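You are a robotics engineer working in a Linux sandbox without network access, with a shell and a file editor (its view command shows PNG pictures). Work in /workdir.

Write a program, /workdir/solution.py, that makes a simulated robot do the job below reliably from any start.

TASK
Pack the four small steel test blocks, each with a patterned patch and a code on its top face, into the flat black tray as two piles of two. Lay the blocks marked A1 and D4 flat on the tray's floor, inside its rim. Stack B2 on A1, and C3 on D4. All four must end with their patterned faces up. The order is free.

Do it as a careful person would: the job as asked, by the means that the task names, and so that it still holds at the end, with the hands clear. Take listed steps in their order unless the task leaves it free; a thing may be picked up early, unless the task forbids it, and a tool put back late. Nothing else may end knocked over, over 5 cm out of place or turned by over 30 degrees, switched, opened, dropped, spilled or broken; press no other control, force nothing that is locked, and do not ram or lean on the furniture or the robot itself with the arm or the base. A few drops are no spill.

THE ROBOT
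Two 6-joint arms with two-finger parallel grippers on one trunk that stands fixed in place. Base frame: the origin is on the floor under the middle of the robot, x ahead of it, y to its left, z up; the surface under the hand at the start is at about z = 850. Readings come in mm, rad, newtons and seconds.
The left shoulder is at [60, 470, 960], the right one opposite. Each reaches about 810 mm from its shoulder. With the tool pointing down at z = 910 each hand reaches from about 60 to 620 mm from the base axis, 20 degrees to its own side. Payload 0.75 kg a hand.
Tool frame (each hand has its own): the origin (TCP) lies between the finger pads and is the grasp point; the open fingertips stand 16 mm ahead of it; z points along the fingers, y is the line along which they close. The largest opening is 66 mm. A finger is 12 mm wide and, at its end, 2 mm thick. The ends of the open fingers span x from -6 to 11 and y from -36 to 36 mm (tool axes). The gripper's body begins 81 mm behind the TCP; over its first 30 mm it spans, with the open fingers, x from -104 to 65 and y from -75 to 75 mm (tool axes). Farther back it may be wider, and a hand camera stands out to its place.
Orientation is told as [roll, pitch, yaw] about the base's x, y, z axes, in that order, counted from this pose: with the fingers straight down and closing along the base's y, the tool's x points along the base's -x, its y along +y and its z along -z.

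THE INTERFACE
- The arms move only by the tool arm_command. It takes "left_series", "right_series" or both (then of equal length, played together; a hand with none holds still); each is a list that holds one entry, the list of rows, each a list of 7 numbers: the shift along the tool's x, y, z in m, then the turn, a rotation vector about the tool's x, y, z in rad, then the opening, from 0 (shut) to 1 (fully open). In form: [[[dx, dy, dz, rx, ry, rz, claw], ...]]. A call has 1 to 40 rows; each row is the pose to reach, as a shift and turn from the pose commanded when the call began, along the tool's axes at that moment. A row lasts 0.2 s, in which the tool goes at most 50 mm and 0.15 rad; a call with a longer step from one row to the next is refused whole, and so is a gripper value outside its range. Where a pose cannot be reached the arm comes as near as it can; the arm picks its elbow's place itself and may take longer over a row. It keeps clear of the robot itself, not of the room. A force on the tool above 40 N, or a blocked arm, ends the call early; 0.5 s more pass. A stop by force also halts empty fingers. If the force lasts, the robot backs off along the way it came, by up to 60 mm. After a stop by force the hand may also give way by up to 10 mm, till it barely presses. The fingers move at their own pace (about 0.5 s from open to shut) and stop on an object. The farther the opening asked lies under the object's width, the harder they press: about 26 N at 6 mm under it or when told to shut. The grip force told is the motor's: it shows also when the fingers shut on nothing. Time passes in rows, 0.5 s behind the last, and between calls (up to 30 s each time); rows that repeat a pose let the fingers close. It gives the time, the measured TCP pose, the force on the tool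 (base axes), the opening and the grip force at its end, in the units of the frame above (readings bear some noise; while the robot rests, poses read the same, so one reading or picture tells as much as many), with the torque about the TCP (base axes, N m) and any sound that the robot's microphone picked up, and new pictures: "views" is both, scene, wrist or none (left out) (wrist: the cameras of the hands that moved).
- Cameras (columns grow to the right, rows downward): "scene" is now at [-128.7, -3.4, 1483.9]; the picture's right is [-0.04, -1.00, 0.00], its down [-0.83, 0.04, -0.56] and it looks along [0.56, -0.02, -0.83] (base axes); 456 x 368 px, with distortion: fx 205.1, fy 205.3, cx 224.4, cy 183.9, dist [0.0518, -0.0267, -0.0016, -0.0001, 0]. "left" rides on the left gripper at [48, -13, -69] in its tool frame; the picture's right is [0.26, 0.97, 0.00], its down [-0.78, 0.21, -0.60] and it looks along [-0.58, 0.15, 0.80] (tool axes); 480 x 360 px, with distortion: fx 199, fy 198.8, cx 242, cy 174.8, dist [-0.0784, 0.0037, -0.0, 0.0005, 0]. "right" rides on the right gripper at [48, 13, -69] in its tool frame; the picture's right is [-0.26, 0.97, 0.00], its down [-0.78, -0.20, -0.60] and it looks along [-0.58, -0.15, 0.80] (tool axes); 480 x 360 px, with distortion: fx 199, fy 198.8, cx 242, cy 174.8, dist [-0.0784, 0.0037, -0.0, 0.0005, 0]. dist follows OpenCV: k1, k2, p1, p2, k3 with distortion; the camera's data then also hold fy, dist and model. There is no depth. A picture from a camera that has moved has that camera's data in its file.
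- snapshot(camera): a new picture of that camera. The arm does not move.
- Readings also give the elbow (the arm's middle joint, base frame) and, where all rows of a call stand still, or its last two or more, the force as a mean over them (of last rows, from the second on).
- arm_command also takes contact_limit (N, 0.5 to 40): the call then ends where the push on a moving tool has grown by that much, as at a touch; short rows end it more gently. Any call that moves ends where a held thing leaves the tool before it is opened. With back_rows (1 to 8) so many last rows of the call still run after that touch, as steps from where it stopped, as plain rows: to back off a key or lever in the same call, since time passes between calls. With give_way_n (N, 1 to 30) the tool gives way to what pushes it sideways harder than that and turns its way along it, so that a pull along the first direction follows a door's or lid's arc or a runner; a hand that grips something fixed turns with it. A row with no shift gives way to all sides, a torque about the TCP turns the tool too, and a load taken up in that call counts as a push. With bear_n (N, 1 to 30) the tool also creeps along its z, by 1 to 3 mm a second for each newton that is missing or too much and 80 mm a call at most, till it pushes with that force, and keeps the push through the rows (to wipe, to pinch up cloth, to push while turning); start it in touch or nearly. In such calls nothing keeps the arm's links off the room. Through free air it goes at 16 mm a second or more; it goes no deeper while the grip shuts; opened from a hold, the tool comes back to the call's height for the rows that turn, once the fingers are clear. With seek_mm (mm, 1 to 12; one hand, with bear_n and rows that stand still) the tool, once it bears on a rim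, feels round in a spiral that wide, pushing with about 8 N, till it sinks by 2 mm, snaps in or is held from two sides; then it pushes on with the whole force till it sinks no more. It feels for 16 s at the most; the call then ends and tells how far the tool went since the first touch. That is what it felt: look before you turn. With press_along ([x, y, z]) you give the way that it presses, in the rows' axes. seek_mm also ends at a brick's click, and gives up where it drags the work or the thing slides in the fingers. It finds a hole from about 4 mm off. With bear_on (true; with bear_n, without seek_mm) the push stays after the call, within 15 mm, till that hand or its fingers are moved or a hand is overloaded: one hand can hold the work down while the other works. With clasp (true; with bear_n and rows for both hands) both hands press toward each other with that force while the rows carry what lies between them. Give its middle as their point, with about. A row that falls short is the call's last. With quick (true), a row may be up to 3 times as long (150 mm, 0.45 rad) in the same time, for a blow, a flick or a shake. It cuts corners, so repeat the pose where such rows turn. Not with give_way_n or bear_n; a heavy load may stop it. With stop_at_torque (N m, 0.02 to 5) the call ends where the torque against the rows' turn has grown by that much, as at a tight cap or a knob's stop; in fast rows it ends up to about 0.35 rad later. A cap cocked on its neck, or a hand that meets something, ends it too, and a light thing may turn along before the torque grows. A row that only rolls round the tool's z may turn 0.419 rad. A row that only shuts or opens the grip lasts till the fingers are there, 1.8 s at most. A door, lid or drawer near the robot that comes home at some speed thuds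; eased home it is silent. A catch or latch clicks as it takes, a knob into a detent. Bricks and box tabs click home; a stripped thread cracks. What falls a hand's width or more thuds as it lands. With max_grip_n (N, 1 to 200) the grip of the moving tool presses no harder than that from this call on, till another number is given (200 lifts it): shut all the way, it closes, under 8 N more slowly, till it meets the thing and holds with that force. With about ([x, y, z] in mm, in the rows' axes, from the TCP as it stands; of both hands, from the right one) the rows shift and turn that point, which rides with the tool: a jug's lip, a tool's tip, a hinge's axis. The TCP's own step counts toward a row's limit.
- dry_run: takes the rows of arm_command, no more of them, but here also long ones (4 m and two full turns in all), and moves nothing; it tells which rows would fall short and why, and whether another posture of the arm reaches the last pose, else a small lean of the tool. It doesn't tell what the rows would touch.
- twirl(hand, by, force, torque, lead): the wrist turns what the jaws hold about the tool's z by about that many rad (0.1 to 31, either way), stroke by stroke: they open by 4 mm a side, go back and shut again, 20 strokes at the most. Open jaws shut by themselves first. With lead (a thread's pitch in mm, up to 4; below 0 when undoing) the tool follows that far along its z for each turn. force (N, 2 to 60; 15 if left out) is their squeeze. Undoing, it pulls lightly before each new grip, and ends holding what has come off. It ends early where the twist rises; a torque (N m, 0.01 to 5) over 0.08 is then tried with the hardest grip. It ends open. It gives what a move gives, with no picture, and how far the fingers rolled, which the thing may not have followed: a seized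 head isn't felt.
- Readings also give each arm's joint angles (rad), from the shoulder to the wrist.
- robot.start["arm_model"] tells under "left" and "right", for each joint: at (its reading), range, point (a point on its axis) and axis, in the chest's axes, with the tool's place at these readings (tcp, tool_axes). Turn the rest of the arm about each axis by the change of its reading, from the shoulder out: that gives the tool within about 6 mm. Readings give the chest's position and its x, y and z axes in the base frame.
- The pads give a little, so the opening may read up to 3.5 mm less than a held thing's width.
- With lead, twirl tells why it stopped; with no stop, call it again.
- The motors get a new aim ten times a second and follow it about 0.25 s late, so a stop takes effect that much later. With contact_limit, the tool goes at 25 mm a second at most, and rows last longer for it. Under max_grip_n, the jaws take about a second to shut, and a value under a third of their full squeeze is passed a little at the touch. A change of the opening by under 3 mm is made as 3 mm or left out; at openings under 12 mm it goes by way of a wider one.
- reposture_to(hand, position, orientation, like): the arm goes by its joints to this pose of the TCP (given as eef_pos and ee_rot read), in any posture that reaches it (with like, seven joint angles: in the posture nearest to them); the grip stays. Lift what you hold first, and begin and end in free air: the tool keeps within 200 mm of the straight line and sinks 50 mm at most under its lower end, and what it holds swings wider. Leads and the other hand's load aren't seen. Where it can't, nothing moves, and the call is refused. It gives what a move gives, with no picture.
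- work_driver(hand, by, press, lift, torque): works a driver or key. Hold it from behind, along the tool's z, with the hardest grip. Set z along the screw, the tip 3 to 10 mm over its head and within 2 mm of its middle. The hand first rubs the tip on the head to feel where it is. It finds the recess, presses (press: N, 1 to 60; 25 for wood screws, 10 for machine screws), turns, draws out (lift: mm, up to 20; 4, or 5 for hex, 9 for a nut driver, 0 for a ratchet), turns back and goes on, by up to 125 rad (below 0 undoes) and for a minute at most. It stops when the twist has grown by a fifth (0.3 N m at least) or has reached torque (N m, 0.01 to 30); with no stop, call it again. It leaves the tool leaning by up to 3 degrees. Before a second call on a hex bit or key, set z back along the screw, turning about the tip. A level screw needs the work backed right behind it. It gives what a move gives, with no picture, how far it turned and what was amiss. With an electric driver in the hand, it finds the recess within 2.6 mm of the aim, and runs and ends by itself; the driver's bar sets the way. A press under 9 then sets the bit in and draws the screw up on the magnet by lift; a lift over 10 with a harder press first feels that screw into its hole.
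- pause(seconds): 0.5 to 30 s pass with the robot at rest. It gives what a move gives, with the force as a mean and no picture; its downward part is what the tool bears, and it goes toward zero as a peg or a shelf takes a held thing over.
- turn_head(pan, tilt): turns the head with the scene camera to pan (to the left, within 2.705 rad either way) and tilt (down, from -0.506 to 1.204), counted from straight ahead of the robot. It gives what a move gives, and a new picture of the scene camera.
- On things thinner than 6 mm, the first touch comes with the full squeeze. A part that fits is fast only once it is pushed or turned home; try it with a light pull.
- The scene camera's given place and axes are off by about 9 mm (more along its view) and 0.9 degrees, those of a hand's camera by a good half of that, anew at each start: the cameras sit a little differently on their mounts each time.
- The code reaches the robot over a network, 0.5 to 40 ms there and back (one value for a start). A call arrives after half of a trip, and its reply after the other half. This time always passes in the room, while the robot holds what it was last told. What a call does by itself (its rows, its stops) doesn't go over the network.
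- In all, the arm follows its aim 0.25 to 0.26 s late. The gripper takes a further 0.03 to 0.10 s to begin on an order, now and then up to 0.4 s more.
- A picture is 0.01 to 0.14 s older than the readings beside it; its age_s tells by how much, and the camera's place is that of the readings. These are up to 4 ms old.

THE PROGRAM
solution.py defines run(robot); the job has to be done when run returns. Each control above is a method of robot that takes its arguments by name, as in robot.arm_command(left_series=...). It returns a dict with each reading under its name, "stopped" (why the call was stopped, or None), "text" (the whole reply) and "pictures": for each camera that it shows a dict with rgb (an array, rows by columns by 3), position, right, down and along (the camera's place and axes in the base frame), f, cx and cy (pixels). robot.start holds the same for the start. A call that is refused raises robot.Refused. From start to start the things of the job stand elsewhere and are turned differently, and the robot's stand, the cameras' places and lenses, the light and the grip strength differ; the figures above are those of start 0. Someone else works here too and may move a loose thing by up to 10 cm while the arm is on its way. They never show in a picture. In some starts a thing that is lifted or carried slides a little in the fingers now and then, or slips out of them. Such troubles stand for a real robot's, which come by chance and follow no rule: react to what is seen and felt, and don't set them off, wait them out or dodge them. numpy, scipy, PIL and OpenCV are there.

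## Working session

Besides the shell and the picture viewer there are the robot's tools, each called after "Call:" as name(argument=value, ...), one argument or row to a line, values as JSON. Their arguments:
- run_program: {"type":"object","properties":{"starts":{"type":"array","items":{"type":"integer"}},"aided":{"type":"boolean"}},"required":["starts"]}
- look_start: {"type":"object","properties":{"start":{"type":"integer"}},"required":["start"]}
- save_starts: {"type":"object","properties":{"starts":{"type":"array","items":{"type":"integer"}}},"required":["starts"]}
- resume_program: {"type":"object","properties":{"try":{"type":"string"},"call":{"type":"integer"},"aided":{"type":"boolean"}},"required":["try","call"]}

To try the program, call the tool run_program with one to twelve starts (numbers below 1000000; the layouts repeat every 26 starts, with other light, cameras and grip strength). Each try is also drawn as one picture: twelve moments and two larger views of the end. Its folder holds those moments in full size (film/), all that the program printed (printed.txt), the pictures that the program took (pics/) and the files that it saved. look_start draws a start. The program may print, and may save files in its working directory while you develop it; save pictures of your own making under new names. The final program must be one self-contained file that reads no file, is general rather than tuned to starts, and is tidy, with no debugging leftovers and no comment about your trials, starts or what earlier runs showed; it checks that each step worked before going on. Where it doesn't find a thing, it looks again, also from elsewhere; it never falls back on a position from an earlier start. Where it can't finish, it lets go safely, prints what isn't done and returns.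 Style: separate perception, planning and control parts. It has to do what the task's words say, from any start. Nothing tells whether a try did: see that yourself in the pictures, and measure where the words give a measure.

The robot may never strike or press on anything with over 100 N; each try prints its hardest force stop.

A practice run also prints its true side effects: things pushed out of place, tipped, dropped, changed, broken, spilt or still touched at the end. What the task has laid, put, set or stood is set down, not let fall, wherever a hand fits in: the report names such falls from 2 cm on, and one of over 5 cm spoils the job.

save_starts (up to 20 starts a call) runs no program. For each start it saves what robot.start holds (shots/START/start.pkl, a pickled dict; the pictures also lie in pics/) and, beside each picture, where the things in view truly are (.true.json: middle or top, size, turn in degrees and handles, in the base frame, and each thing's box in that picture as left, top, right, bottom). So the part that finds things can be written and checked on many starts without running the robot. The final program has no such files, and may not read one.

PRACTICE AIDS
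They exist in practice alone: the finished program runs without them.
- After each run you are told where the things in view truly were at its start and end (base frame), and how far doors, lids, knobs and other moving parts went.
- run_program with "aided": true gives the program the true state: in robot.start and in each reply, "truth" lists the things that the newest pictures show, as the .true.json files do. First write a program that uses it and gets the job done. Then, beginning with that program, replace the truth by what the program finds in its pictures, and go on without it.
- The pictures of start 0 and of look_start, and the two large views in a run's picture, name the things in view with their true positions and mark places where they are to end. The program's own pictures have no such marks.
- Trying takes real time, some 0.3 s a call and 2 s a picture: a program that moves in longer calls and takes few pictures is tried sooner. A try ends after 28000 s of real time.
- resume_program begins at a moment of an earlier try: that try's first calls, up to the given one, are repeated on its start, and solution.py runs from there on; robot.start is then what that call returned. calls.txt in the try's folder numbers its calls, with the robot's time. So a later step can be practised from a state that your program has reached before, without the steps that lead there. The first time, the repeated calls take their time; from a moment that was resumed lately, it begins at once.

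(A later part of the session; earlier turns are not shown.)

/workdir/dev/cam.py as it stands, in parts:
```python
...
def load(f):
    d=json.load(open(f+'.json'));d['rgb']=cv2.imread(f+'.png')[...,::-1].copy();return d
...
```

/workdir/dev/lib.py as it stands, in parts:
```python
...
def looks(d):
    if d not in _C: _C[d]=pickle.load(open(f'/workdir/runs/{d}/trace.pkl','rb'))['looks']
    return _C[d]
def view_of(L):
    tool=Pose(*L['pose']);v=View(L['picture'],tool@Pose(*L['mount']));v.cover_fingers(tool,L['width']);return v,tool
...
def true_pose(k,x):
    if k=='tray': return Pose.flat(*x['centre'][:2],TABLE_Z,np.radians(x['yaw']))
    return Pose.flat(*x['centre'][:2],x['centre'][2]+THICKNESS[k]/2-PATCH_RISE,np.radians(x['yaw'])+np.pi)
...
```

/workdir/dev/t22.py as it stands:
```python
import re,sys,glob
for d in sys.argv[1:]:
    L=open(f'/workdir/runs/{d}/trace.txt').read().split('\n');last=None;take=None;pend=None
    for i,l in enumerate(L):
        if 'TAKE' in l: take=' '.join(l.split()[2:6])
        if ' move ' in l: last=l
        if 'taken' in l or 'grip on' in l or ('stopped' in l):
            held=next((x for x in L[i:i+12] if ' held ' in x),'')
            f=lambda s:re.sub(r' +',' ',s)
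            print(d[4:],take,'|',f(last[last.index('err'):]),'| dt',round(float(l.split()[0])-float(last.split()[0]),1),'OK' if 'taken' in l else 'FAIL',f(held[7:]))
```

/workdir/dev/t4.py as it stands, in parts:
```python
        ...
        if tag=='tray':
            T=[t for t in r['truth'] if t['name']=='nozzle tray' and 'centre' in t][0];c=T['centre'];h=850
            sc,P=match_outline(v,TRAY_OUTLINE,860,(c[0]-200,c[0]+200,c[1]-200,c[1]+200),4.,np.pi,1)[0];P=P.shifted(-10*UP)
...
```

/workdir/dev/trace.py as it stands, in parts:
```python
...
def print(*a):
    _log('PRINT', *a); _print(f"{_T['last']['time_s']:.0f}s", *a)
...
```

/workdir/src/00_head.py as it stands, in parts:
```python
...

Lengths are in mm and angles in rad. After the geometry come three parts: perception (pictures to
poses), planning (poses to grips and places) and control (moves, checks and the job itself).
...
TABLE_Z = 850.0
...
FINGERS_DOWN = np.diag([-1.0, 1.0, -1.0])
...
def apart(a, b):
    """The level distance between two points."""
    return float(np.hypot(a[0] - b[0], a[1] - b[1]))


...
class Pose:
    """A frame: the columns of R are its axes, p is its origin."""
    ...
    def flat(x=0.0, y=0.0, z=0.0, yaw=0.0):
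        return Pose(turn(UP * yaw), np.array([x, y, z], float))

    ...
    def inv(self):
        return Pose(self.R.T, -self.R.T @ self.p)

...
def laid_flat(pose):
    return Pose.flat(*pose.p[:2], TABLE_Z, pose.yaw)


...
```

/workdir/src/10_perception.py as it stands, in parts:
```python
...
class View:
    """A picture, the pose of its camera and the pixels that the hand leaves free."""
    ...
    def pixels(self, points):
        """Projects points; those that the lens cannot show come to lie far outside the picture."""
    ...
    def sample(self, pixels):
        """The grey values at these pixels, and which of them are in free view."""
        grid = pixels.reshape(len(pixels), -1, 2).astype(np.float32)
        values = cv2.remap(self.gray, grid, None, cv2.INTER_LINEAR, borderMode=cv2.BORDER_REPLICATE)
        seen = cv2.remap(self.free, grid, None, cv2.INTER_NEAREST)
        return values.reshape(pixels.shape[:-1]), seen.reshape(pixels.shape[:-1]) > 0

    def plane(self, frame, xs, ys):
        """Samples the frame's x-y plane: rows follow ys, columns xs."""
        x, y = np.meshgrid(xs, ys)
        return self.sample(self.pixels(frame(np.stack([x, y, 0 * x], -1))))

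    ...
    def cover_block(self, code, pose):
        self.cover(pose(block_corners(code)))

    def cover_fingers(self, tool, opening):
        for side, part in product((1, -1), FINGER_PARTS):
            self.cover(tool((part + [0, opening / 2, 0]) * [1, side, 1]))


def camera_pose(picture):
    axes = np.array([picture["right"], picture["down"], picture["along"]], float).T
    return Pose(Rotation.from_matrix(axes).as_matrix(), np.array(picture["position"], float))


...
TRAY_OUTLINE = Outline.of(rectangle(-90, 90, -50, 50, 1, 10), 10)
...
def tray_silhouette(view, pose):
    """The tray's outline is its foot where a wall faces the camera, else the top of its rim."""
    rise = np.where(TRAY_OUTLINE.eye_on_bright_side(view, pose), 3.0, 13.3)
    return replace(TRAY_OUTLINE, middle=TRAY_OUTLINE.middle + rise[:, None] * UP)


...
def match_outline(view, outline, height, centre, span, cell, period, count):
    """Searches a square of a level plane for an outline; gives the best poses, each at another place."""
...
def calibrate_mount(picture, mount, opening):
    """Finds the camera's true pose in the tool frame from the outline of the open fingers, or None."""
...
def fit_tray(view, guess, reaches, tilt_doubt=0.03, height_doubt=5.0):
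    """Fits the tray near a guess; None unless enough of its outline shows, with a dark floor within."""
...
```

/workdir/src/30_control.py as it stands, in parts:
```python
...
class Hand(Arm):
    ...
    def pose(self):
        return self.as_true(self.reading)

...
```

```bash
cd /workdir && python3 dev/t22.py $(cd runs; ls */trace.txt | xargs -n1 dirname) | cut -c1-190
```

```text
start3 D4 right lean 0 | err [-0.4 1.1 0.2] [-0.1 -0.2 -0.2] span 511 F 15 | dt 1.5 OK  held (array([-2.1, -0.2, -1. ]), array([0.5, 0.8, 0.4]))
start3 A1 right lean 5 | err [-0.5 -0.4 0.1] [-0.1 0.2 -0.3] span 512 F 11 | dt 1.4 OK  held (array([-0.9, -0.2, -0.9]), array([ 0.8, -0. , 0.1]))
start3 C3 right lean 5 | err [-0. -0.1 0.8] [ 0. 0.1 -0.1] span 529 F 9 | dt 1.5 OK  held (array([-0.3, -0.3, -0.9]), array([-0. , 0. , -0.2]))
start3 B2 right lean 20 | err [ 0.3 0.2 -0.4] [-0. -0.1 0.3] span 560 F 15 | dt 0.9 OK  held (array([-1.5, -0.1, -0.6]), array([ 0.1, -0.2, 0.3]))
start0 D4 right lean 0 | err [-0.2 -0.7 0.7] [ 0.1 -0.1 -0. ] span 428 F 15 Fz 14 | dt 1.5 OK  held (array([-0.5, 0.1, -0.4]), array([ 1.9, 0.7, -0.1]))
start0 A1 right lean 25 | err [0.7 0.3 0.1] [ 0.2 0. -0.3] span 562 F 25 Fz 1 | dt 1.5 OK  held (array([ 1.4, -0.2, -1.5]), array([-0.6, 0.9, -0.2]))
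start0 C3 right lean 10 | err [1.5 0.3 0.4] [ 0.4 -0.2 0. ] span 562 F 22 Fz 14 | dt 1.4 OK  held (array([ 2. , -0.2, -1.8]), array([-0.6, 1.1, -0.3]))
start0 B2 right lean 15 | err [-0.4 -1. 0.9] [-0.1 0.1 0.1] span 555 F 25 Fz 3 | dt 1.4 OK  held (array([-0.2, -0.1, -0.2]), array([0.8, 0.4, 0.1]))
start0 C3 right lean 0 | err [-0. 0.2 -0.8] [ 0.1 -0.1 0.1] span 428 F 7 Fz 6 | dt 1.4 OK  held (array([ 0.2, -0.2, -3.3]), array([-0.3, 0.6, -0. ]))
start18 A1 left lean 10 | err [-0.4 0.2 0.3] [0.2 0.1 0.3] span 437 F 13 Fz 12 | dt 1.4 OK  held (array([-0.1, 0.2, -1. ]), array([-0.3, 0.6, 0.2]))
start18 D4 right lean 30 | err [-1.2 0.7 -0.1] [-0. 0.2 -0.2] span 430 F 6 Fz 5 | dt 1.4 OK  held (array([-127.4, -0. , 138.7]), array([ 1. , 20.5, -0.8]))
start18 A1 left lean 20 | err [-2.6 0.1 -3.1] [ 0.5 0. -0.5] span 510 F 6 Fz 5 | dt 0.8 OK 
start18 D4 right lean 30 | err [-0. -0.7 -0.3] [ 0.2 -0.1 -0. ] span 399 F 11 Fz 10 | dt 1.4 OK  held (array([ 0.3, -0.1, -1.7]), array([-0.4, 0.7, 0.3]))
start18 B2 left lean 15 | err [ 1.2 -0.7 0.6] [-0. -0.2 0.1] span 500 F 15 Fz 2 | dt 1.4 OK  held (array([ 2.1, 0.1, -1.9]), array([0.6, 1.2, 0. ]))
start18 D4 left lean 15 | err [-0.7 2.1 -6.2] [0.7 0.5 0. ] span 566 F 4 Fz 4 | dt 0.7 OK 
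start18 C3 right lean 35 | err [-1.1 1.1 -0.5] [0.2 0.1 0.1] span 520 F 6 Fz 3 | dt 1.1 OK  held (array([ 0.7, -0. , -1.8]), array([0.6, 0.7, 0. ]))
start18 C3 right lean 0 | err [-0.3 -1.3 -0.3] [-0. 0.1 -0. ] span 473 F 9 Fz 9 | dt 0.9 OK  held (array([-2.1, -0.1, -1.1]), array([ 0. , 0.3, -0. ]))
start18 C3 right lean 0 | err [-1.3 0.5 0.6] [-0.2 0.2 0.2] span 477 F 12 Fz 11 | dt 1.0 OK  held (array([-1. , -0.1, -0.2]), array([-0.4, -0.3, 0.2]))
start18 C3 right lean 0 | err [-0.8 1.3 0.3] [0.1 0.3 0. ] span 478 F 10 Fz 9 | dt 1.4 OK  held (array([-0.4, -0.1, -0.2]), array([-0.3, -0.3, 0.1]))
start18 C3 right lean 0 | err [-0.8 0.8 0. ] [0.5 0.4 0.2] span 478 F 16 Fz 13 | dt 1.4 OK  held (array([-0.8, -0.2, -1.1]), array([-0.2, 0.9, 0.1]))
start18 C3 right lean 0 | err [-0.9 -1.1 0.2] [-0.3 0.2 0.2] span 477 F 12 Fz 12 | dt 1.4 OK  held (array([-1.9, -0.1, -0.3]), array([-0.6, -0.6, 0.3]))
start18 C3 right lean 0 | err [-1.2 0.6 0.5] [ 0.1 -0. 0.3] span 476 F 14 Fz 13 | dt 1.4 OK  held (array([-1.1, -0.1, -0.2]), array([-0.5, -0.5, 0.5]))
start18 C3 right lean 0 | err [-0.6 1.3 0.4] [ 0.2 -0.1 0.3] span 476 F 14 Fz 13 | dt 1.4 OK  held (array([-0.9, -0.1, -0.1]), array([-0.1, 0.1, 0.4]))
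start18 C3 right lean 0 | err [-0.2 1.4 0. ] [0.1 0.1 0.1] span 478 F 12 Fz 11 | dt 0.9 OK  held (array([-0.1, -0.1, -0.2]), array([-0.3, -0.5, 0.2]))
start18 C3 right lean 0 | err [0. 0.5 0.6] [ 0.1 -0.1 0.4] span 478 F 10 Fz 9 | dt 1.4 OK  held (array([-0.4, -0.1, -0.2]), array([-0.7, -0.3, 0.2]))
start18 C3 right lean 0 | err [-0.1 -0.6 0.2] [0. 0.1 0.1] span 477 F 13 Fz 11 | dt 1.4 OK  held (array([-1.3, -0.1, -0.1]), array([-0.5, -0.4, 0.5]))
start18 C3 right lean 0 | err [-1.3 1.1 0.3] [0. 0.1 0.1] span 478 F 10 Fz 9 | dt 1.5 OK  held (array([-1.1, -0.1, -0.2]), array([-0.6, -0.6, 0.2]))
start18 C3 right lean 0 | err [-0.4 0.8 0.2] [ 0.1 -0. 0.3] span 477 F 11 Fz 10 | dt 1.5 OK  held (array([-0.8, -0.1, -0. ]), array([-0.2, 0.2, 0.4]))
start18 C3 right lean 0 | err [-0.3 0.6 0.2] [ 0.1 0.2 -0.3] span 479 F 11 Fz 10 | dt 1.4 OK  held (array([-1. , -0.1, -0.2]), array([-0.6, -0.6, 1. ]))
start18 C3 right lean 0 | err [-0.5 -0.5 0.3] [-0. -0. -0.4] span 479 F 12 Fz 12 | dt 1.5 OK  held (array([-1.5, -0.1, -0.1]), array([-0.5, -0.7, -0.3]))
start18 C3 right lean 0 | err [-0.1 1. 0.5] [0.1 0. 0.1] span 478 F 11 Fz 10 | dt 1.1 OK  held (array([ 0. , -0.1, -0.2]), array([-0.5, -0.3, 0.3]))
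start18 C3 right lean 0 | err [-0.4 -0.2 0.4] [-0.2 -0.2 -0. ] span 478 F 9 Fz 8 | dt 1.5 OK  held (array([-0.6, -0.3, -0. ]), array([-1.1, -0.2, -0.2]))
start18 C3 right lean 0 | err [-0.9 1. 0.3] [0.1 0.1 0.5] span 477 F 11 Fz 10 | dt 1.5 OK  held (array([-1.1, -0.1, -0.2]), array([-0.4, -0.3, 0.7]))
start18 C3 right lean 0 | err [-1.3 0.1 0.3] [0.2 0.1 0.5] span 477 F 16 Fz 14 | dt 1.5 OK  held (array([-1.8, -0.1, -0.3]), array([-0.8, -0.6, 0.4]))
start4 D4 right lean 0 | err [-0.8 -0.1 -0.5] [0.1 0.2 0.2] span 328 F 9 Fz 9 | dt 1.4 OK  held (array([ 0.1, -0.2, 3.1]), array([-1.2, -0.4, 0.2]))
start4 A1 left lean 0 | err [0.3 0.4 0.3] [-0.1 -0.1 0.1] span 447 F 9 Fz 8 | dt 1.5 OK  held (array([ 0.6, -0.1, -0.1]), array([-0.4, -1.1, 0.3]))
start4 A1 right lean 15 | err [0.8 1.2 0.6] [ 0.1 -0.2 0.1] span 560 F 6 Fz 5 | dt 1.4 OK  held (array([ 1. , -0.1, -0.8]), array([0.1, 0.8, 0.1]))
start4 A1 right lean 5 | err [1.4 0.9 0.5] [ 0.2 -0.3 0.3] span 418 F 17 Fz 2 | dt 1.4 OK 
start4 A1 right lean 5 | err [-0.3 -0. 0.2] [0.3 0.1 0.4] span 417 F 9 Fz 9 | dt 1.4 OK  held (array([-0.5, -0.1, -0.7]), array([-0.7, 0.8, 0.6]))
start4 D4 right lean 5 | err [-0.3 -1.9 -4.6] [-0.5 0.2 -0.1] span 494 F 7 Fz 7 | dt 0.7 OK 
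start4 A1 right lean 10 | err [ 1. -1. -0.6] [-0.1 0. -0.1] span 522 F 22 Fz 2 | dt 1.4 OK  held (array([ 0.2, -0.1, -0.8]), array([0. , 1.1, 0.1]))
start4 A1 right lean 10 | err [ 0. -1.2 -0.7] [-0.1 -0.1 -0.2] span 513 F 11 Fz 10 | dt 1.4 OK  held (array([-0.4, -0. , -0.5]), array([-1. , 0.9, -0.2]))
start4 A1 right lean 10 | err [-1.2 -0.1 -0.6] [-0.2 -0. 0.1] span 522 F 10 Fz 9 | dt 1.5 OK  held (array([-0.4, -0.1, 1.5]), array([-0.3, 0.5, 0.3]))
start4 A1 right lean 10 | err [ 0.7 -1.8 -0.2] [ 0. -0.2 0.1] span 518 F 6 Fz 6 | dt 1.4 OK  held (array([ 0.4, -0.2, -0.8]), array([ 0. , 1.1, -0.1]))
start9 D4 right lean 0 | err [-0.5 -0.8 0. ] [ 0.1 -0.2 0. ] span 359 F 13 Fz 12 | dt 1.4 OK  held (array([-0.7, -0.2, -1.3]), array([0.5, 0.4, 0.1]))
start9 A1 right lean 15 | err [-0.3 0.6 0.2] [-0. -0.1 0. ] span 531 F 9 Fz 9 | dt 0.9 OK  held (array([ 0.8, -0.4, -1.6]), array([0.2, 0.9, 0.3]))
start9 B2 left lean 35 | err [ 0.9 -0.1 0.1] [-0. -0.2 -0. ] span 537 F 19 Fz 2 | dt 1.5 OK  held (array([-0.7, 0.2, 0.9]), array([ 0.4, -1.6, -0. ]))
start9 B2 left lean 35 | err [ 27.7 12.3 -15.9] [ 0.3 0.5 -0.4] span 578 F 29 Fz -3 | dt 0.0 FAIL  held (array([ 1.6, 0.1, -2. ]), array([ 0.9, -0.9, 0.1]))
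start9 B2 right lean 15 | err [-1.8 1.6 0.3] [ 0.3 -0.2 0.7] span 530 F 10 Fz 2 | dt 1.4 OK  held (array([-0.7, -0.4, -0.9]), array([-0.1, 0.4, 0.5]))
start9 B2 right lean 10 | err [-0.3 0.1 0.4] [ 0. 0.1 -0.3] span 534 F 8 Fz -8 | dt 1.4 OK  held (array([ 1.5, -0.4, 1.5]), array([ 0.2, -0.1, -0.2]))
start9 C3 right lean 40 | err [0.7 0.6 0.2] [ 0.1 -0.3 0.2] span 562 F 24 Fz 2 | dt 1.4 OK  held (array([-29.5, 0.6, 50.9]), array([ 0.5, 1. , -0.2]))
start9 C3 right lean 0 | err [-0. 0.5 -0. ] [-0. -0.1 -0.2] span 329 F 19 Fz 18 | dt 1.5 OK  held (array([-1. , -0.4, -0.6]), array([ 0.4, -0.8, -0.1]))
start1 A1 left lean 20 | err [ 1. -1.2 -0.2] [0.1 0.1 0.4] span 517 F 19 Fz 1 | dt 1.4 OK  held [ 2. 0.5 -1.9] [-0.4 -0.3 -0. ]
start1 A1 left lean 10 | err [ 0.2 -1. 1.1] [ 0.2 -0.2 -0.1] span 467 F 8 Fz 7 | dt 1.4 OK  held [2.9 0.2 7.6] [ 1.3 -3.6 0.1]
start1 D4 right lean 0 | err [0.1 0.5 0.5] [-0.2 -0.1 0.4] span 274 F 16 Fz 16 | dt 0.7 FAIL 
start1 D4 right lean 10 | err [ 0.5 0.6 -0.1] [ 0.1 -0.1 -0. ] span 252 F 14 Fz 13 | dt 1.4 OK  held [ 1.4 -0.1 -1.6] [0. 0.6 0.1]
start1 A1 left lean 10 | err [ 1.1 -1.1 0.2] [ 0. -0.1 -0.3] span 469 F 20 Fz 3 | dt 1.4 OK  held [3.1 0.4 2.1] [ 0. -1.5 -0.2]
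start1 A1 right lean 5 | err [-1.1 1.5 -0.4] [ 0.1 -0.1 -0.4] span 503 F 20 Fz 0 | dt 1.5 OK  held [ 2.2 -0.2 -0.8] [-0.7 0.8 -0.2]
start1 C3 right lean 5 | err [-0.6 0.7 0.3] [ 0.4 -0.2 0.2] span 562 F 23 Fz 14 | dt 5.5 FAIL 
start1 C3 right lean 15 | err [ 0.6 -0.3 0. ] [ 0.1 -0.1 -0.1] span 553 F 9 Fz 7 | dt 1.4 OK  held [ 1.5 -0.1 2.5] [ 0.1 -0.8 -0. ]
start1 B2 right lean 5 | err [-0. -0.1 1.9] [ 0.1 -0.1 -0.2] span 524 F 16 Fz 16 | dt 1.4 OK  held [-0.1 0.2 -0.5] [1.4 0.6 0. ]
start18 A1 left lean 10 | err [-0.9 -0.1 0.7] [ 0.2 -0.2 -0.5] span 437 F 12 Fz 12 | dt 1.4 OK  held [ 0.1 0.1 -1.1] [-0.1 0.8 -0.6]
start18 D4 right lean 30 | err [ 0.1 -1.1 -0.6] [0.1 0.3 0.1] span 432 F 13 Fz 11 | dt 1.5 OK  held [-0.6 0. -0.4] [0.3 0.2 0.8]
start18 B2 left lean 15 | err [-1.7 -0.4 0.6] [ 0.1 0. -0.4] span 498 F 10 Fz 10 | dt 1.4 OK  held [-1.1 -0. -1.3] [ 0.3 1.1 -0.5]
start18 C3 right lean 30 | err [-0.3 0.6 -1. ] [-0. -0. 0.1] span 540 F 11 Fz 10 | dt 1.4 OK  held [-2.2 0.1 0.9] [ 1.4 -0.6 0.8]
start18 C3 left lean 25 | err [-0.1 -1.9 0.2] [-0. 0. -0.] span 552 F 23 Fz -1 | dt 0.9 OK  held [ 2.1 0. -1.9] [0.2 0.7 0. ]
```

```bash
cd /workdir && cat > dev/t23.py <<'E'
"""tray search statistics: true and false fits"""
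from lib import *
import json,glob
def stats(v,f):
    fl,seen=v.plane(f.pose@Pose.flat(z=3),np.linspace(-75,75,16),np.linspace(-35,35,8))
    O=tray_silhouette(v,f.pose)
    out,s2=v.sample(v.pixels(f.pose(O.middle+8*O.bright))[:,None]);ref=np.median(out[s2])
    r=fl[seen]/ref
    return f"v{f.in_view.mean():.2f} a{f.agreement:.2f} d{f.distance:.0f} z{f.pose.p[2]-850:.0f} t{np.degrees(f.pose.tilt):.1f} floor "+(str(np.round(np.percentile(r,[10,50,75,90])*100)) if len(r) else '')+f" n{seen.sum()} out10 {np.percentile(out[s2]/ref,10):.2f}"
def cands(v,c):
    gs=match_outline(v,TRAY_OUTLINE,TABLE_Z+10,c,300,4.0,np.pi,4)
    return [f for f in (fit_tray(v,laid_flat(p),(12,8,5,3,2,2),0.05,10.0) for p in gs) if f and f.in_view.mean()>.4]
def report(tag,v,c,truth):
    done=[]
    for f in cands(v,c):
        if any(apart(f.pose.p,p)<20 for p in done): continue
        done.append(f.pose.p)
        print('T' if apart(f.pose.p,truth)<45 else 'F',tag,f.pose.p[:2],stats(v,f),flush=True)
if sys.argv[1]=='shots':
  for s in range(26):
    S=pickle.load(open(f'/workdir/shots/{s}/start.pkl','rb'))
    T=json.load(open(f'/workdir/shots/{s}/pics/000_scene.true.json'));T=T['things'] if isinstance(T,dict) else T
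    tr=[x for x in T if x['name']=='nozzle tray'];tr=tr[0]['centre'] if tr else [0,0]
    for side in('left','right'):
        p=S['pictures'][side];axes=Rotation.from_euler('xyz',S[f'{side}_ee_rot']).as_matrix()@FINGERS_DOWN;tool=Pose(axes,np.array(S[f'{side}_eef_pos'],float))
        m=tool.inv()@camera_pose(p);m=calibrate_mount(p,m,66.) or m
        v=View(p,tool@m);v.cover_fingers(tool,66.);report(f'{s}{side[0]}',v,tool.p+[100,0,0],tr)
else:
  for d in sys.argv[1:]:
    Ls=looks(d);tr=None
    for L in Ls:
        if 'held' in L or L['n']<3: continue
        tr=next((M['truth']['tray']['centre'] for M in Ls[L['n']-1:] if 'tray' in M['truth']),[0,0])
        v,tool=view_of(L)
        if tool.p[2]<930: continue
        for k,x in L['truth'].items():
            if k!='tray': v.cover_block(k,true_pose(k,x))
        report(f"{d[4:]}#{L['n']}",v,L.get('spot',tool.p),tr)
E
cd dev; (python3 t23.py shots > /tmp/a.txt &  python3 t23.py 013_start1 013_start18 012_start7 008_start4 008_start9 008_start0 > /tmp/b.txt; wait); cat /tmp/a.txt /tmp/b.txt | sed -E 's/ +/ /g' | sort | awk '$1=="F" || NR%2==0' | cut -c1-120
```

```text
F start1#22 [778.9 443.5] v0.75 a0.72 d401 z-19 t1.0 floor [14. 36. 52. 68.] n78 out10 0.49
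F start1#34 [689. 427.6] v0.79 a0.79 d278 z7 t1.3 floor [ 21. 77. 98. 129.] n125 out10 0.45
T start1#48 [ 383.6 -264.2] v0.71 a1.00 d289 z1 t0.2 floor [49. 51. 53. 54.] n108 out10 0.77
T start1#51 [ 385.6 -264.3] v0.65 a1.00 d312 z-5 t2.0 floor [40. 52. 53. 54.] n95 out10 0.79
T start1#58 [ 374.9 -257.3] v0.88 a1.00 d366 z-2 t1.2 floor [41. 54. 55. 56.] n83 out10 0.94
T start1#69 [ 377.5 -262.4] v0.71 a0.91 d225 z-0 t1.9 floor [35. 44. 46. 47.] n48 out10 0.86
T start1#76 [ 376.3 -266.4] v0.73 a0.97 d223 z0 t0.9 floor [28. 42. 49. 51.] n50 out10 0.86
T start18#10 [411.1 10.8] v1.00 a0.96 d216 z0 t1.6 floor [46. 55. 56. 57.] n89 out10 0.90
T start18#14 [417.8 7.3] v0.88 a0.95 d215 z-0 t0.6 floor [43. 47. 49. 51.] n48 out10 0.83
T start18#21 [415.5 8.8] v0.48 a1.00 d309 z-2 t0.4 floor [40. 50. 53. 54.] n32 out10 0.94
T start18#32 [415. 11.2] v0.62 a0.90 d219 z-2 t1.8 floor [28. 39. 43. 45.] n43 out10 0.86
T start18#4 [409.1 9.2] v0.62 a0.97 d240 z3 t1.9 floor [49. 51. 51. 53.] n73 out10 0.78
T start18#7 [411.6 11.3] v0.75 a0.97 d256 z-1 t1.1 floor [50. 52. 53. 55.] n84 out10 0.82Traceback (most recent call last):
  File "/workdir/dev/t23.py", line 23, in <module>
    tr=[x for x in T if x['name']=='nozzle tray'];tr=tr[0]['centre'] if tr else [0,0]
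                                                     ~~~~~^^^^^^^^^^
KeyError: 'centre'
Traceback (most recent call last):
  File "/workdir/dev/t23.py", line 30, in <module>
    Ls=looks(d);tr=None
  File "/workdir/dev/lib.py", line 6, in looks
    if d not in _C: _C[d]=pickle.load(open(f'/workdir/runs/{d}/trace.pkl','rb'))['looks']
                                      ~~~~^^^^^^^^^^^^^^^^^^^^^^^^^^^^^^^^^^^^^
FileNotFoundError: [Errno 2] No such file or directory: '/workdir/runs/012_start7/trace.pkl'
```

```bash
cd /workdir && python3 -c "
import json;T=json.load(open('shots/1/pics/000_scene.true.json'));print(str(T)[:1500])"; ls runs/*/trace.pkl
```

```text
{'time_s': 0.0, 'things': [{'name': 'clad test coupon', 'centre': [396.0, 10.0, 857.0], 'size': [70.0, 40.0, 14.0], 'yaw': 120.0, 'tilt': 0, 'foot_top_z': [850.0, 864.0], 'box': [184, 217, 204, 234]}, {'name': 'nozzle tray', 'top': [372.0, -262.0, 853.0], 'size': [166.0, 86.0], 'yaw': -8.0}, {'name': 'clad test coupon', 'centre': [303.0, -429.0, 858.0], 'size': [70.0, 40.0, 17.0], 'yaw': 51.0, 'tilt': 0, 'foot_top_z': [850.0, 867.0], 'box': [298, 220, 320, 236]}, {'name': 'clad test coupon', 'centre': [677.0, -164.0, 858.0], 'size': [70.0, 40.0, 16.0], 'yaw': 151.0, 'tilt': 0, 'foot_top_z': [850.0, 866.0], 'box': [218, 170, 230, 182]}, {'name': 'clad test coupon', 'centre': [612.0, -441.0, 857.0], 'size': [70.0, 40.0, 15.0], 'yaw': -106.0, 'tilt': 0, 'foot_top_z': [850.0, 865.0], 'box': [274, 174, 289, 181]}, {'name': 'safety goggles', 'centre': [560.0, 420.0, 887.0], 'size': [164.0, 159.0, 76.0], 'yaw': -80.0, 'tilt': 1, 'foot_top_z': [849.0, 926.0], 'box': [64, 192, 113, 225]}, {'name': 'nozzle tray', 'centre': [372.0, -262.0, 857.0], 'size': [180.0, 100.0, 14.0], 'yaw': -6.0, 'tilt': 0, 'foot_top_z': [850.0, 864.0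], 'box': [246, 203, 281, 241]}, {'name': 'wire brush', 'centre': [670.0, 350.0, 870.0], 'size': [266.0, 30.0, 40.0], 'yaw': -87.0, 'tilt': 0, 'foot_top_z': [850.0, 890.0], 'handles': [[666.0, 426.0, 883.0]], 'box': [81, 179, 145, 192]}, {'name': 'gauge lifting lever', 'centre': [758.0, 368.0, 1031.0], 'handles': [[748.0, 359.0, 1048.0]], 'moves': 'turns', 'axis':
runs/006_start3/trace.pkl
runs/007_start3/trace.pkl
runs/008_start0/trace.pkl
runs/008_start18/trace.pkl
runs/008_start4/trace.pkl
runs/008_start9/trace.pkl
runs/013_start1/trace.pkl
runs/013_start18/trace.pkl
```

```bash
cd /workdir/dev && sed -i "s/if x\['name'\]=='nozzle tray'\]/if x['name']=='nozzle tray' and 'centre' in x]/" t23.py && (python3 t23.py shots > /tmp/a.txt &  python3 t23.py 008_start4 008_start9 008_start0 007_start3 > /tmp/b.txt; wait); (cat /tmp/a.txt; awk '$1=="F" || NR%3==0' /tmp/b.txt) | sed -E 's/ +/ /g' | sort | cut -c1-120
```

```text
F 10r [ 162.9 -481.4] v0.58 a0.79 d440 z-6 t2.5 floor [45. 59. 62. 64.] n101 out10 0.66
F 1l [644. 432.1] v0.77 a0.84 d402 z-12 t1.6 floor [20. 56. 65. 73.] n119 out10 0.73
F 1l [678. 373.5] v0.56 a0.89 d395 z63 t9.3 floor [23. 61. 68. 80.] n78 out10 0.75
F start3#14 [ 280.5 -171.2] v0.67 a0.94 d201 z2 t4.1 floor [20. 47. 52. 56.] n86 out10 0.40
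F start3#19 [685.9 70.9] v0.48 a0.74 d344 z4 t5.5 floor [24. 62. 78. 93.] n65 out10 0.87
F start3#22 [ 283.8 -171. ] v0.54 a0.81 d211 z2 t4.6 floor [24. 47. 58. 67.] n74 out10 0.45
F start4#105 [589.3 12.5] v0.75 a0.72 d344 z-21 t4.6 floor [ 58. 102. 103. 105.] n90 out10 0.88
F start4#108 [673.8 135.7] v0.44 a0.76 d231 z-3 t1.3 floor [12. 56. 68. 78.] n51 out10 0.78
F start4#110 [590.8 13.8] v0.75 a0.72 d348 z-22 t4.8 floor [ 59. 100. 104. 105.] n88 out10 0.88
F start9#61 [ 142.1 -543.4] v0.44 a0.95 d278 z0 t0.4 floor [19. 38. 42. 44.] n83 out10 0.97
T 0l [ 317.6 -116.5] v0.96 a1.00 d332 z-2 t1.5 floor [57. 59. 60. 60.] n128 out10 0.97
T 0r [ 318.5 -114. ] v0.75 a1.00 d363 z2 t2.2 floor [52. 54. 56. 57.] n125 out10 0.98
T 10l [ 331.3 -110.7] v0.90 a1.00 d329 z-6 t1.2 floor [54. 55. 57. 58.] n124 out10 0.93
T 10r [ 325.3 -104.6] v0.98 a1.00 d409 z-1 t3.2 floor [54. 57. 58. 59.] n128 out10 0.87
T 11r [ 384.5 -163.8] v0.88 a0.98 d352 z-3 t1.0 floor [58. 60. 60. 61.] n127 out10 0.93
T 12r [ 407.1 -107.9] v0.69 a0.97 d307 z10 t4.5 floor [51. 54. 56. 57.] n108 out10 0.89
T 13l [ 338.8 -102.7] v0.77 a1.00 d348 z-12 t3.6 floor [52. 54. 55. 56.] n114 out10 0.77
T 13r [ 347.3 -115.2] v0.85 a0.98 d339 z11 t6.3 floor [54. 57. 58. 59.] n128 out10 0.94
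T 14l [387.4 -93.8] v0.73 a1.00 d310 z-7 t1.2 floor [50. 52. 54. 55.] n124 out10 0.77
T 14r [391.3 -75.4] v0.81 a0.95 d361 z3 t4.5 floor [55. 57. 59. 60.] n117 out10 0.93
T 15r [ 480.1 -160.3] v0.60 a1.00 d454 z3 t1.4 floor [62. 66. 67. 68.] n32 out10 0.94
T 16l [ 376.2 -117.4] v0.75 a1.00 d339 z-1 t1.8 floor [52. 55. 56. 56.] n87 out10 0.84
T 16r [ 392.4 -110.1] v0.62 a1.00 d378 z-0 t0.9 floor [55. 58. 59. 60.] n107 out10 0.97
T 18l [394.7 0.7] v0.62 a1.00 d405 z-1 t1.8 floor [47. 53. 55. 57.] n97 out10 0.78
T 18r [392.3 13. ] v0.73 a1.00 d360 z-7 t5.3 floor [56. 59. 59. 60.] n82 out10 0.81
T 19r [ 396.8 -186.6] v0.65 a1.00 d372 z-6 t1.4 floor [59. 61. 61. 62.] n67 out10 0.93
T 1r [ 355.1 -256.8] v0.88 a1.00 d374 z6 t4.2 floor [54. 56. 57. 58.] n128 out10 0.94
T 20l [403.5 -56.2] v0.50 a1.00 d384 z-11 t2.1 floor [52. 55. 57. 58.] n60 out10 0.81
T 20r [408.9 -56.4] v0.62 a0.97 d344 z-0 t0.7 floor [55. 57. 58. 58.] n53 out10 0.91
T 21r [ 383.3 -221.5] v1.00 a0.98 d369 z-12 t3.6 floor [56. 58. 59. 60.] n128 out10 0.82
T 22r [ 369.2 -134.3] v0.79 a1.00 d390 z-4 t2.6 floor [55. 58. 60. 60.] n103 out10 0.95
T 23r [ 483.8 -187.1] v0.69 a0.97 d358 z-5 t3.6 floor [61. 62. 64. 64.] n58 out10 0.83
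T 24l [ 400.6 -127.6] v0.69 a0.97 d386 z-9 t2.3 floor [69. 73. 75. 76.] n113 out10 0.91
T 24r [ 393.4 -127.7] v1.00 a0.96 d392 z6 t5.5 floor [48. 51. 53. 54.] n128 out10 0.84
T 25r [ 335.6 -106.1] v0.83 a1.00 d308 z1 t1.1 floor [54. 57. 59. 60.] n117 out10 0.95
T 2l [ 403.8 -121. ] v0.62 a1.00 d302 z3 t1.7 floor [47. 51. 52. 52.] n96 out10 0.78
T 2r [412.2 -76.1] v0.52 a1.00 d430 z7 t2.1 floor [57. 59. 59. 60.] n54 out10 0.92
T 3l [ 327.5 -161. ] v0.56 a1.00 d291 z-2 t1.0 floor [51. 53. 56. 57.] n80 out10 0.90
T 3r [ 320.5 -156.1] v0.50 a1.00 d397 z3 t1.1 floor [52. 54. 55. 55.] n67 out10 0.93
T 4l [391. -71.6] v0.58 a1.00 d315 z-6 t1.2 floor [53. 55. 56. 56.] n118 out10 0.89
T 4r [397.4 -76.7] v0.83 a1.00 d362 z-7 t1.1 floor [53. 57. 59. 60.] n122 out10 0.94
T 5l [342.9 -91.7] v0.52 a1.00 d326 z-3 t1.4 floor [54. 56. 57. 58.] n73 out10 0.81
T 6l [ 346. -123.8] v0.73 a1.00 d345 z-10 t1.1 floor [52. 55. 56. 57.] n119 out10 0.70
T 6r [ 355.6 -151.2] v0.88 a0.88 d359 z6 t10.4 floor [53. 57. 58. 59.] n120 out10 0.97
T 9l [396.2 -95.9] v0.60 a1.00 d320 z-5 t1.3 floor [49. 53. 55. 56.] n96 out10 0.82
T 9r [388.8 -91.2] v0.79 a1.00 d369 z-6 t2.1 floor [56. 58. 59. 60.] n95 out10 0.92
T start0#13 [ 307.9 -127.2] v0.88 a0.81 d209 z4 t4.1 floor [43. 50. 53. 55.] n52 out10 0.92
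T start0#26 [ 320.3 -125.7] v0.60 a1.00 d203 z-1 t0.7 floor [38. 44. 46. 47.] n42 out10 0.90
T start3#10 [ 326.7 -167.2] v0.73 a0.97 d205 z1 t0.8 floor [43. 46. 47. 49.] n93 out10 0.15
T start3#18 [ 328.4 -168.4] v0.69 a0.97 d218 z-0 t1.4 floor [33. 42. 45. 49.] n54 out10 0.16
T start4#105 [392.3 -79.3] v0.71 a1.00 d188 z-0 t0.1 floor [41. 47. 48. 50.] n21 out10 0.83
T start4#11 [387.7 -72.4] v0.85 a1.00 d213 z-0 t0.8 floor [47. 51. 52. 53.] n88 out10 0.87
T start4#111 [393.6 -80.7] v0.52 a1.00 d269 z-1 t0.7 floor [47. 50. 54. 54.] n15 out10 0.94
T start4#116 [394.8 -81. ] v0.52 a1.00 d273 z-2 t0.7 floor [46. 49. 53. 54.] n16 out10 0.94
T start4#125 [393.4 -80.5] v0.56 a1.00 d269 z-1 t0.9 floor [47. 52. 53. 55.] n17 out10 0.96
T start4#27 [388.2 -70.2] v0.96 a1.00 d211 z-2 t1.1 floor [46. 53. 54. 56.] n41 out10 0.90
T start4#36 [387.1 -70.7] v0.69 a1.00 d188 z-1 t0.2 floor [40. 47. 49. 51.] n27 out10 0.85
T start4#42 [389.6 -67.3] v0.98 a1.00 d210 z4 t0.3 floor [44. 49. 52. 54.] n40 out10 0.87
T start4#49 [390.5 -71.9] v0.50 a1.00 d263 z-1 t0.4 floor [51. 53. 55. 55.] n13 out10 0.96
T start4#58 [391.9 -75.5] v0.73 a1.00 d185 z-1 t0.6 floor [45. 48. 50. 51.] n19 out10 0.84
T start4#65 [391.6 -77.3] v0.96 a1.00 d212 z-1 t1.0 floor [46. 53. 57. 58.] n41 out10 0.90
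T start4#72 [394.2 -80.9] v0.56 a1.00 d270 z-1 t0.7 floor [47. 52. 54. 55.] n18 out10 0.96
T start4#81 [393.6 -80.9] v0.56 a1.00 d270 z-1 t0.3 floor [49. 53. 55. 55.] n16 out10 0.96
T start4#93 [394.1 -81.2] v0.56 a1.00 d269 z-1 t1.0 floor [47. 52. 55. 55.] n16 out10 0.97
T start9#22 [392.9 -97.3] v0.67 a0.94 d224 z-4 t1.4 floor [39. 44. 46. 47.] n38 out10 0.90
T start9#26 [393.1 -96.1] v0.75 a1.00 d208 z-0 t0.6 floor [39. 44. 46. 48.] n35 out10 0.87
T start9#30 [392.9 -95.3] v0.71 a0.97 d203 z0 t0.4 floor [36. 42. 44. 47.] n35 out10 0.88
T start9#43 [395.8 -95.5] v0.54 a1.00 d345 z1 t0.2 floor [47. 51. 53. 54.] n26 out10 0.93
T start9#54 [392.6 -95.8] v1.00 a0.98 d285 z-0 t0.7 floor [34. 47. 51. 54.] n31 out10 0.88
T start9#64 [389. -99.5] v0.77 a0.97 d234 z-3 t0.7 floor [30. 42. 46. 49.] n35 out10 0.86
T start9#8 [388.4 -94.2] v0.92 a0.95 d217 z2 t2.4 floor [46. 57. 59. 60.] n88 out10 0.88
```

```bash
cd /workdir && cat > dev/t24.py <<'E'
from lib import *
import json,collections
D=collections.defaultdict(list)
for s in range(26):
    seen=set()
    for cam in('scene','left','right'):
        for x in json.load(open(f'/workdir/shots/{s}/pics/000_{cam}.true.json'))['things']:
            if 'centre' in x and 'coupon' not in x['name'] and x['name'] not in seen:
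                seen.add(x['name']);D[x['name']].append((s,*x['centre'],x.get('foot_top_z',[0,0])[1],x.get('yaw',0),*x.get('size',[0,0,0])))
for k,v in D.items():
    a=np.array(v);print(k,len(a),'min',a.min(0)[1:],'max',a.max(0)[1:])
print([(int(v[0]),int(v[1]),int(v[2])) for v in D['safety goggles']])
E
cd dev; python3 t24.py; python3 - <<'E'
import cv2,numpy as np
ims=[cv2.imread(f'/workdir/shots/{s}/pics/000_scene.png')[110:300,40:430] for s in range(0,26,2)][:12]
ims=[cv2.resize(i,None,fx=1.25,fy=1.25) for i in ims]
cv2.imwrite('/workdir/view/a.png',np.vstack([np.hstack(ims[i:i+3]) for i in range(0,12,3)]))
E
```

```text
nozzle tray 26 min [ 316. -262.  857.  864. -172.  180.  100.   14.] max [498.  10. 857. 864. 171. 180. 100.  14.]
black strap clamp 21 min [656.  60. 871. 893. -86.  35. 128.  43.] max [706. 160. 871. 893. -86.  35. 128.  43.]
safety goggles 2 min [560. 420. 887. 926. -80. 164. 159.  76.] max [560. 520. 887. 926. -80. 164. 159.  76.]
wire brush 2 min [670. 350. 870. 890. -87. 266.  30.  40.] max [670. 450. 870. 890. -87. 266.  30.  40.]
gauge lifting lever 2 min [ 758.  368. 1031.    0.    0.    0.    0.    0.] max [ 758.  468. 1031.    0.    0.    0.    0.    0.]
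gauge plunger 2 min [776. 410. 960.   0.   0.   0.   0.   0.] max [776. 510. 960.   0.   0.   0.   0.   0.]
thickness gauge 1 min [ 800.  410.  960. 1070.  -90.  120.  150.  220.] max [ 800.  410.  960. 1070.  -90.  120.  150.  220.]
dusting brush 10 min [728. -32. 858. 867.   0. 220.  51.  17.] max [728.  68. 858. 867.   0. 220.  51.  17.]
22 mm spanner 6 min [735. 148. 856. 864.   0. 264.  51.  14.] max [735. 198. 856. 864.   0. 264.  51.  14.]
[(1, 560, 420), (17, 560, 520)]
```

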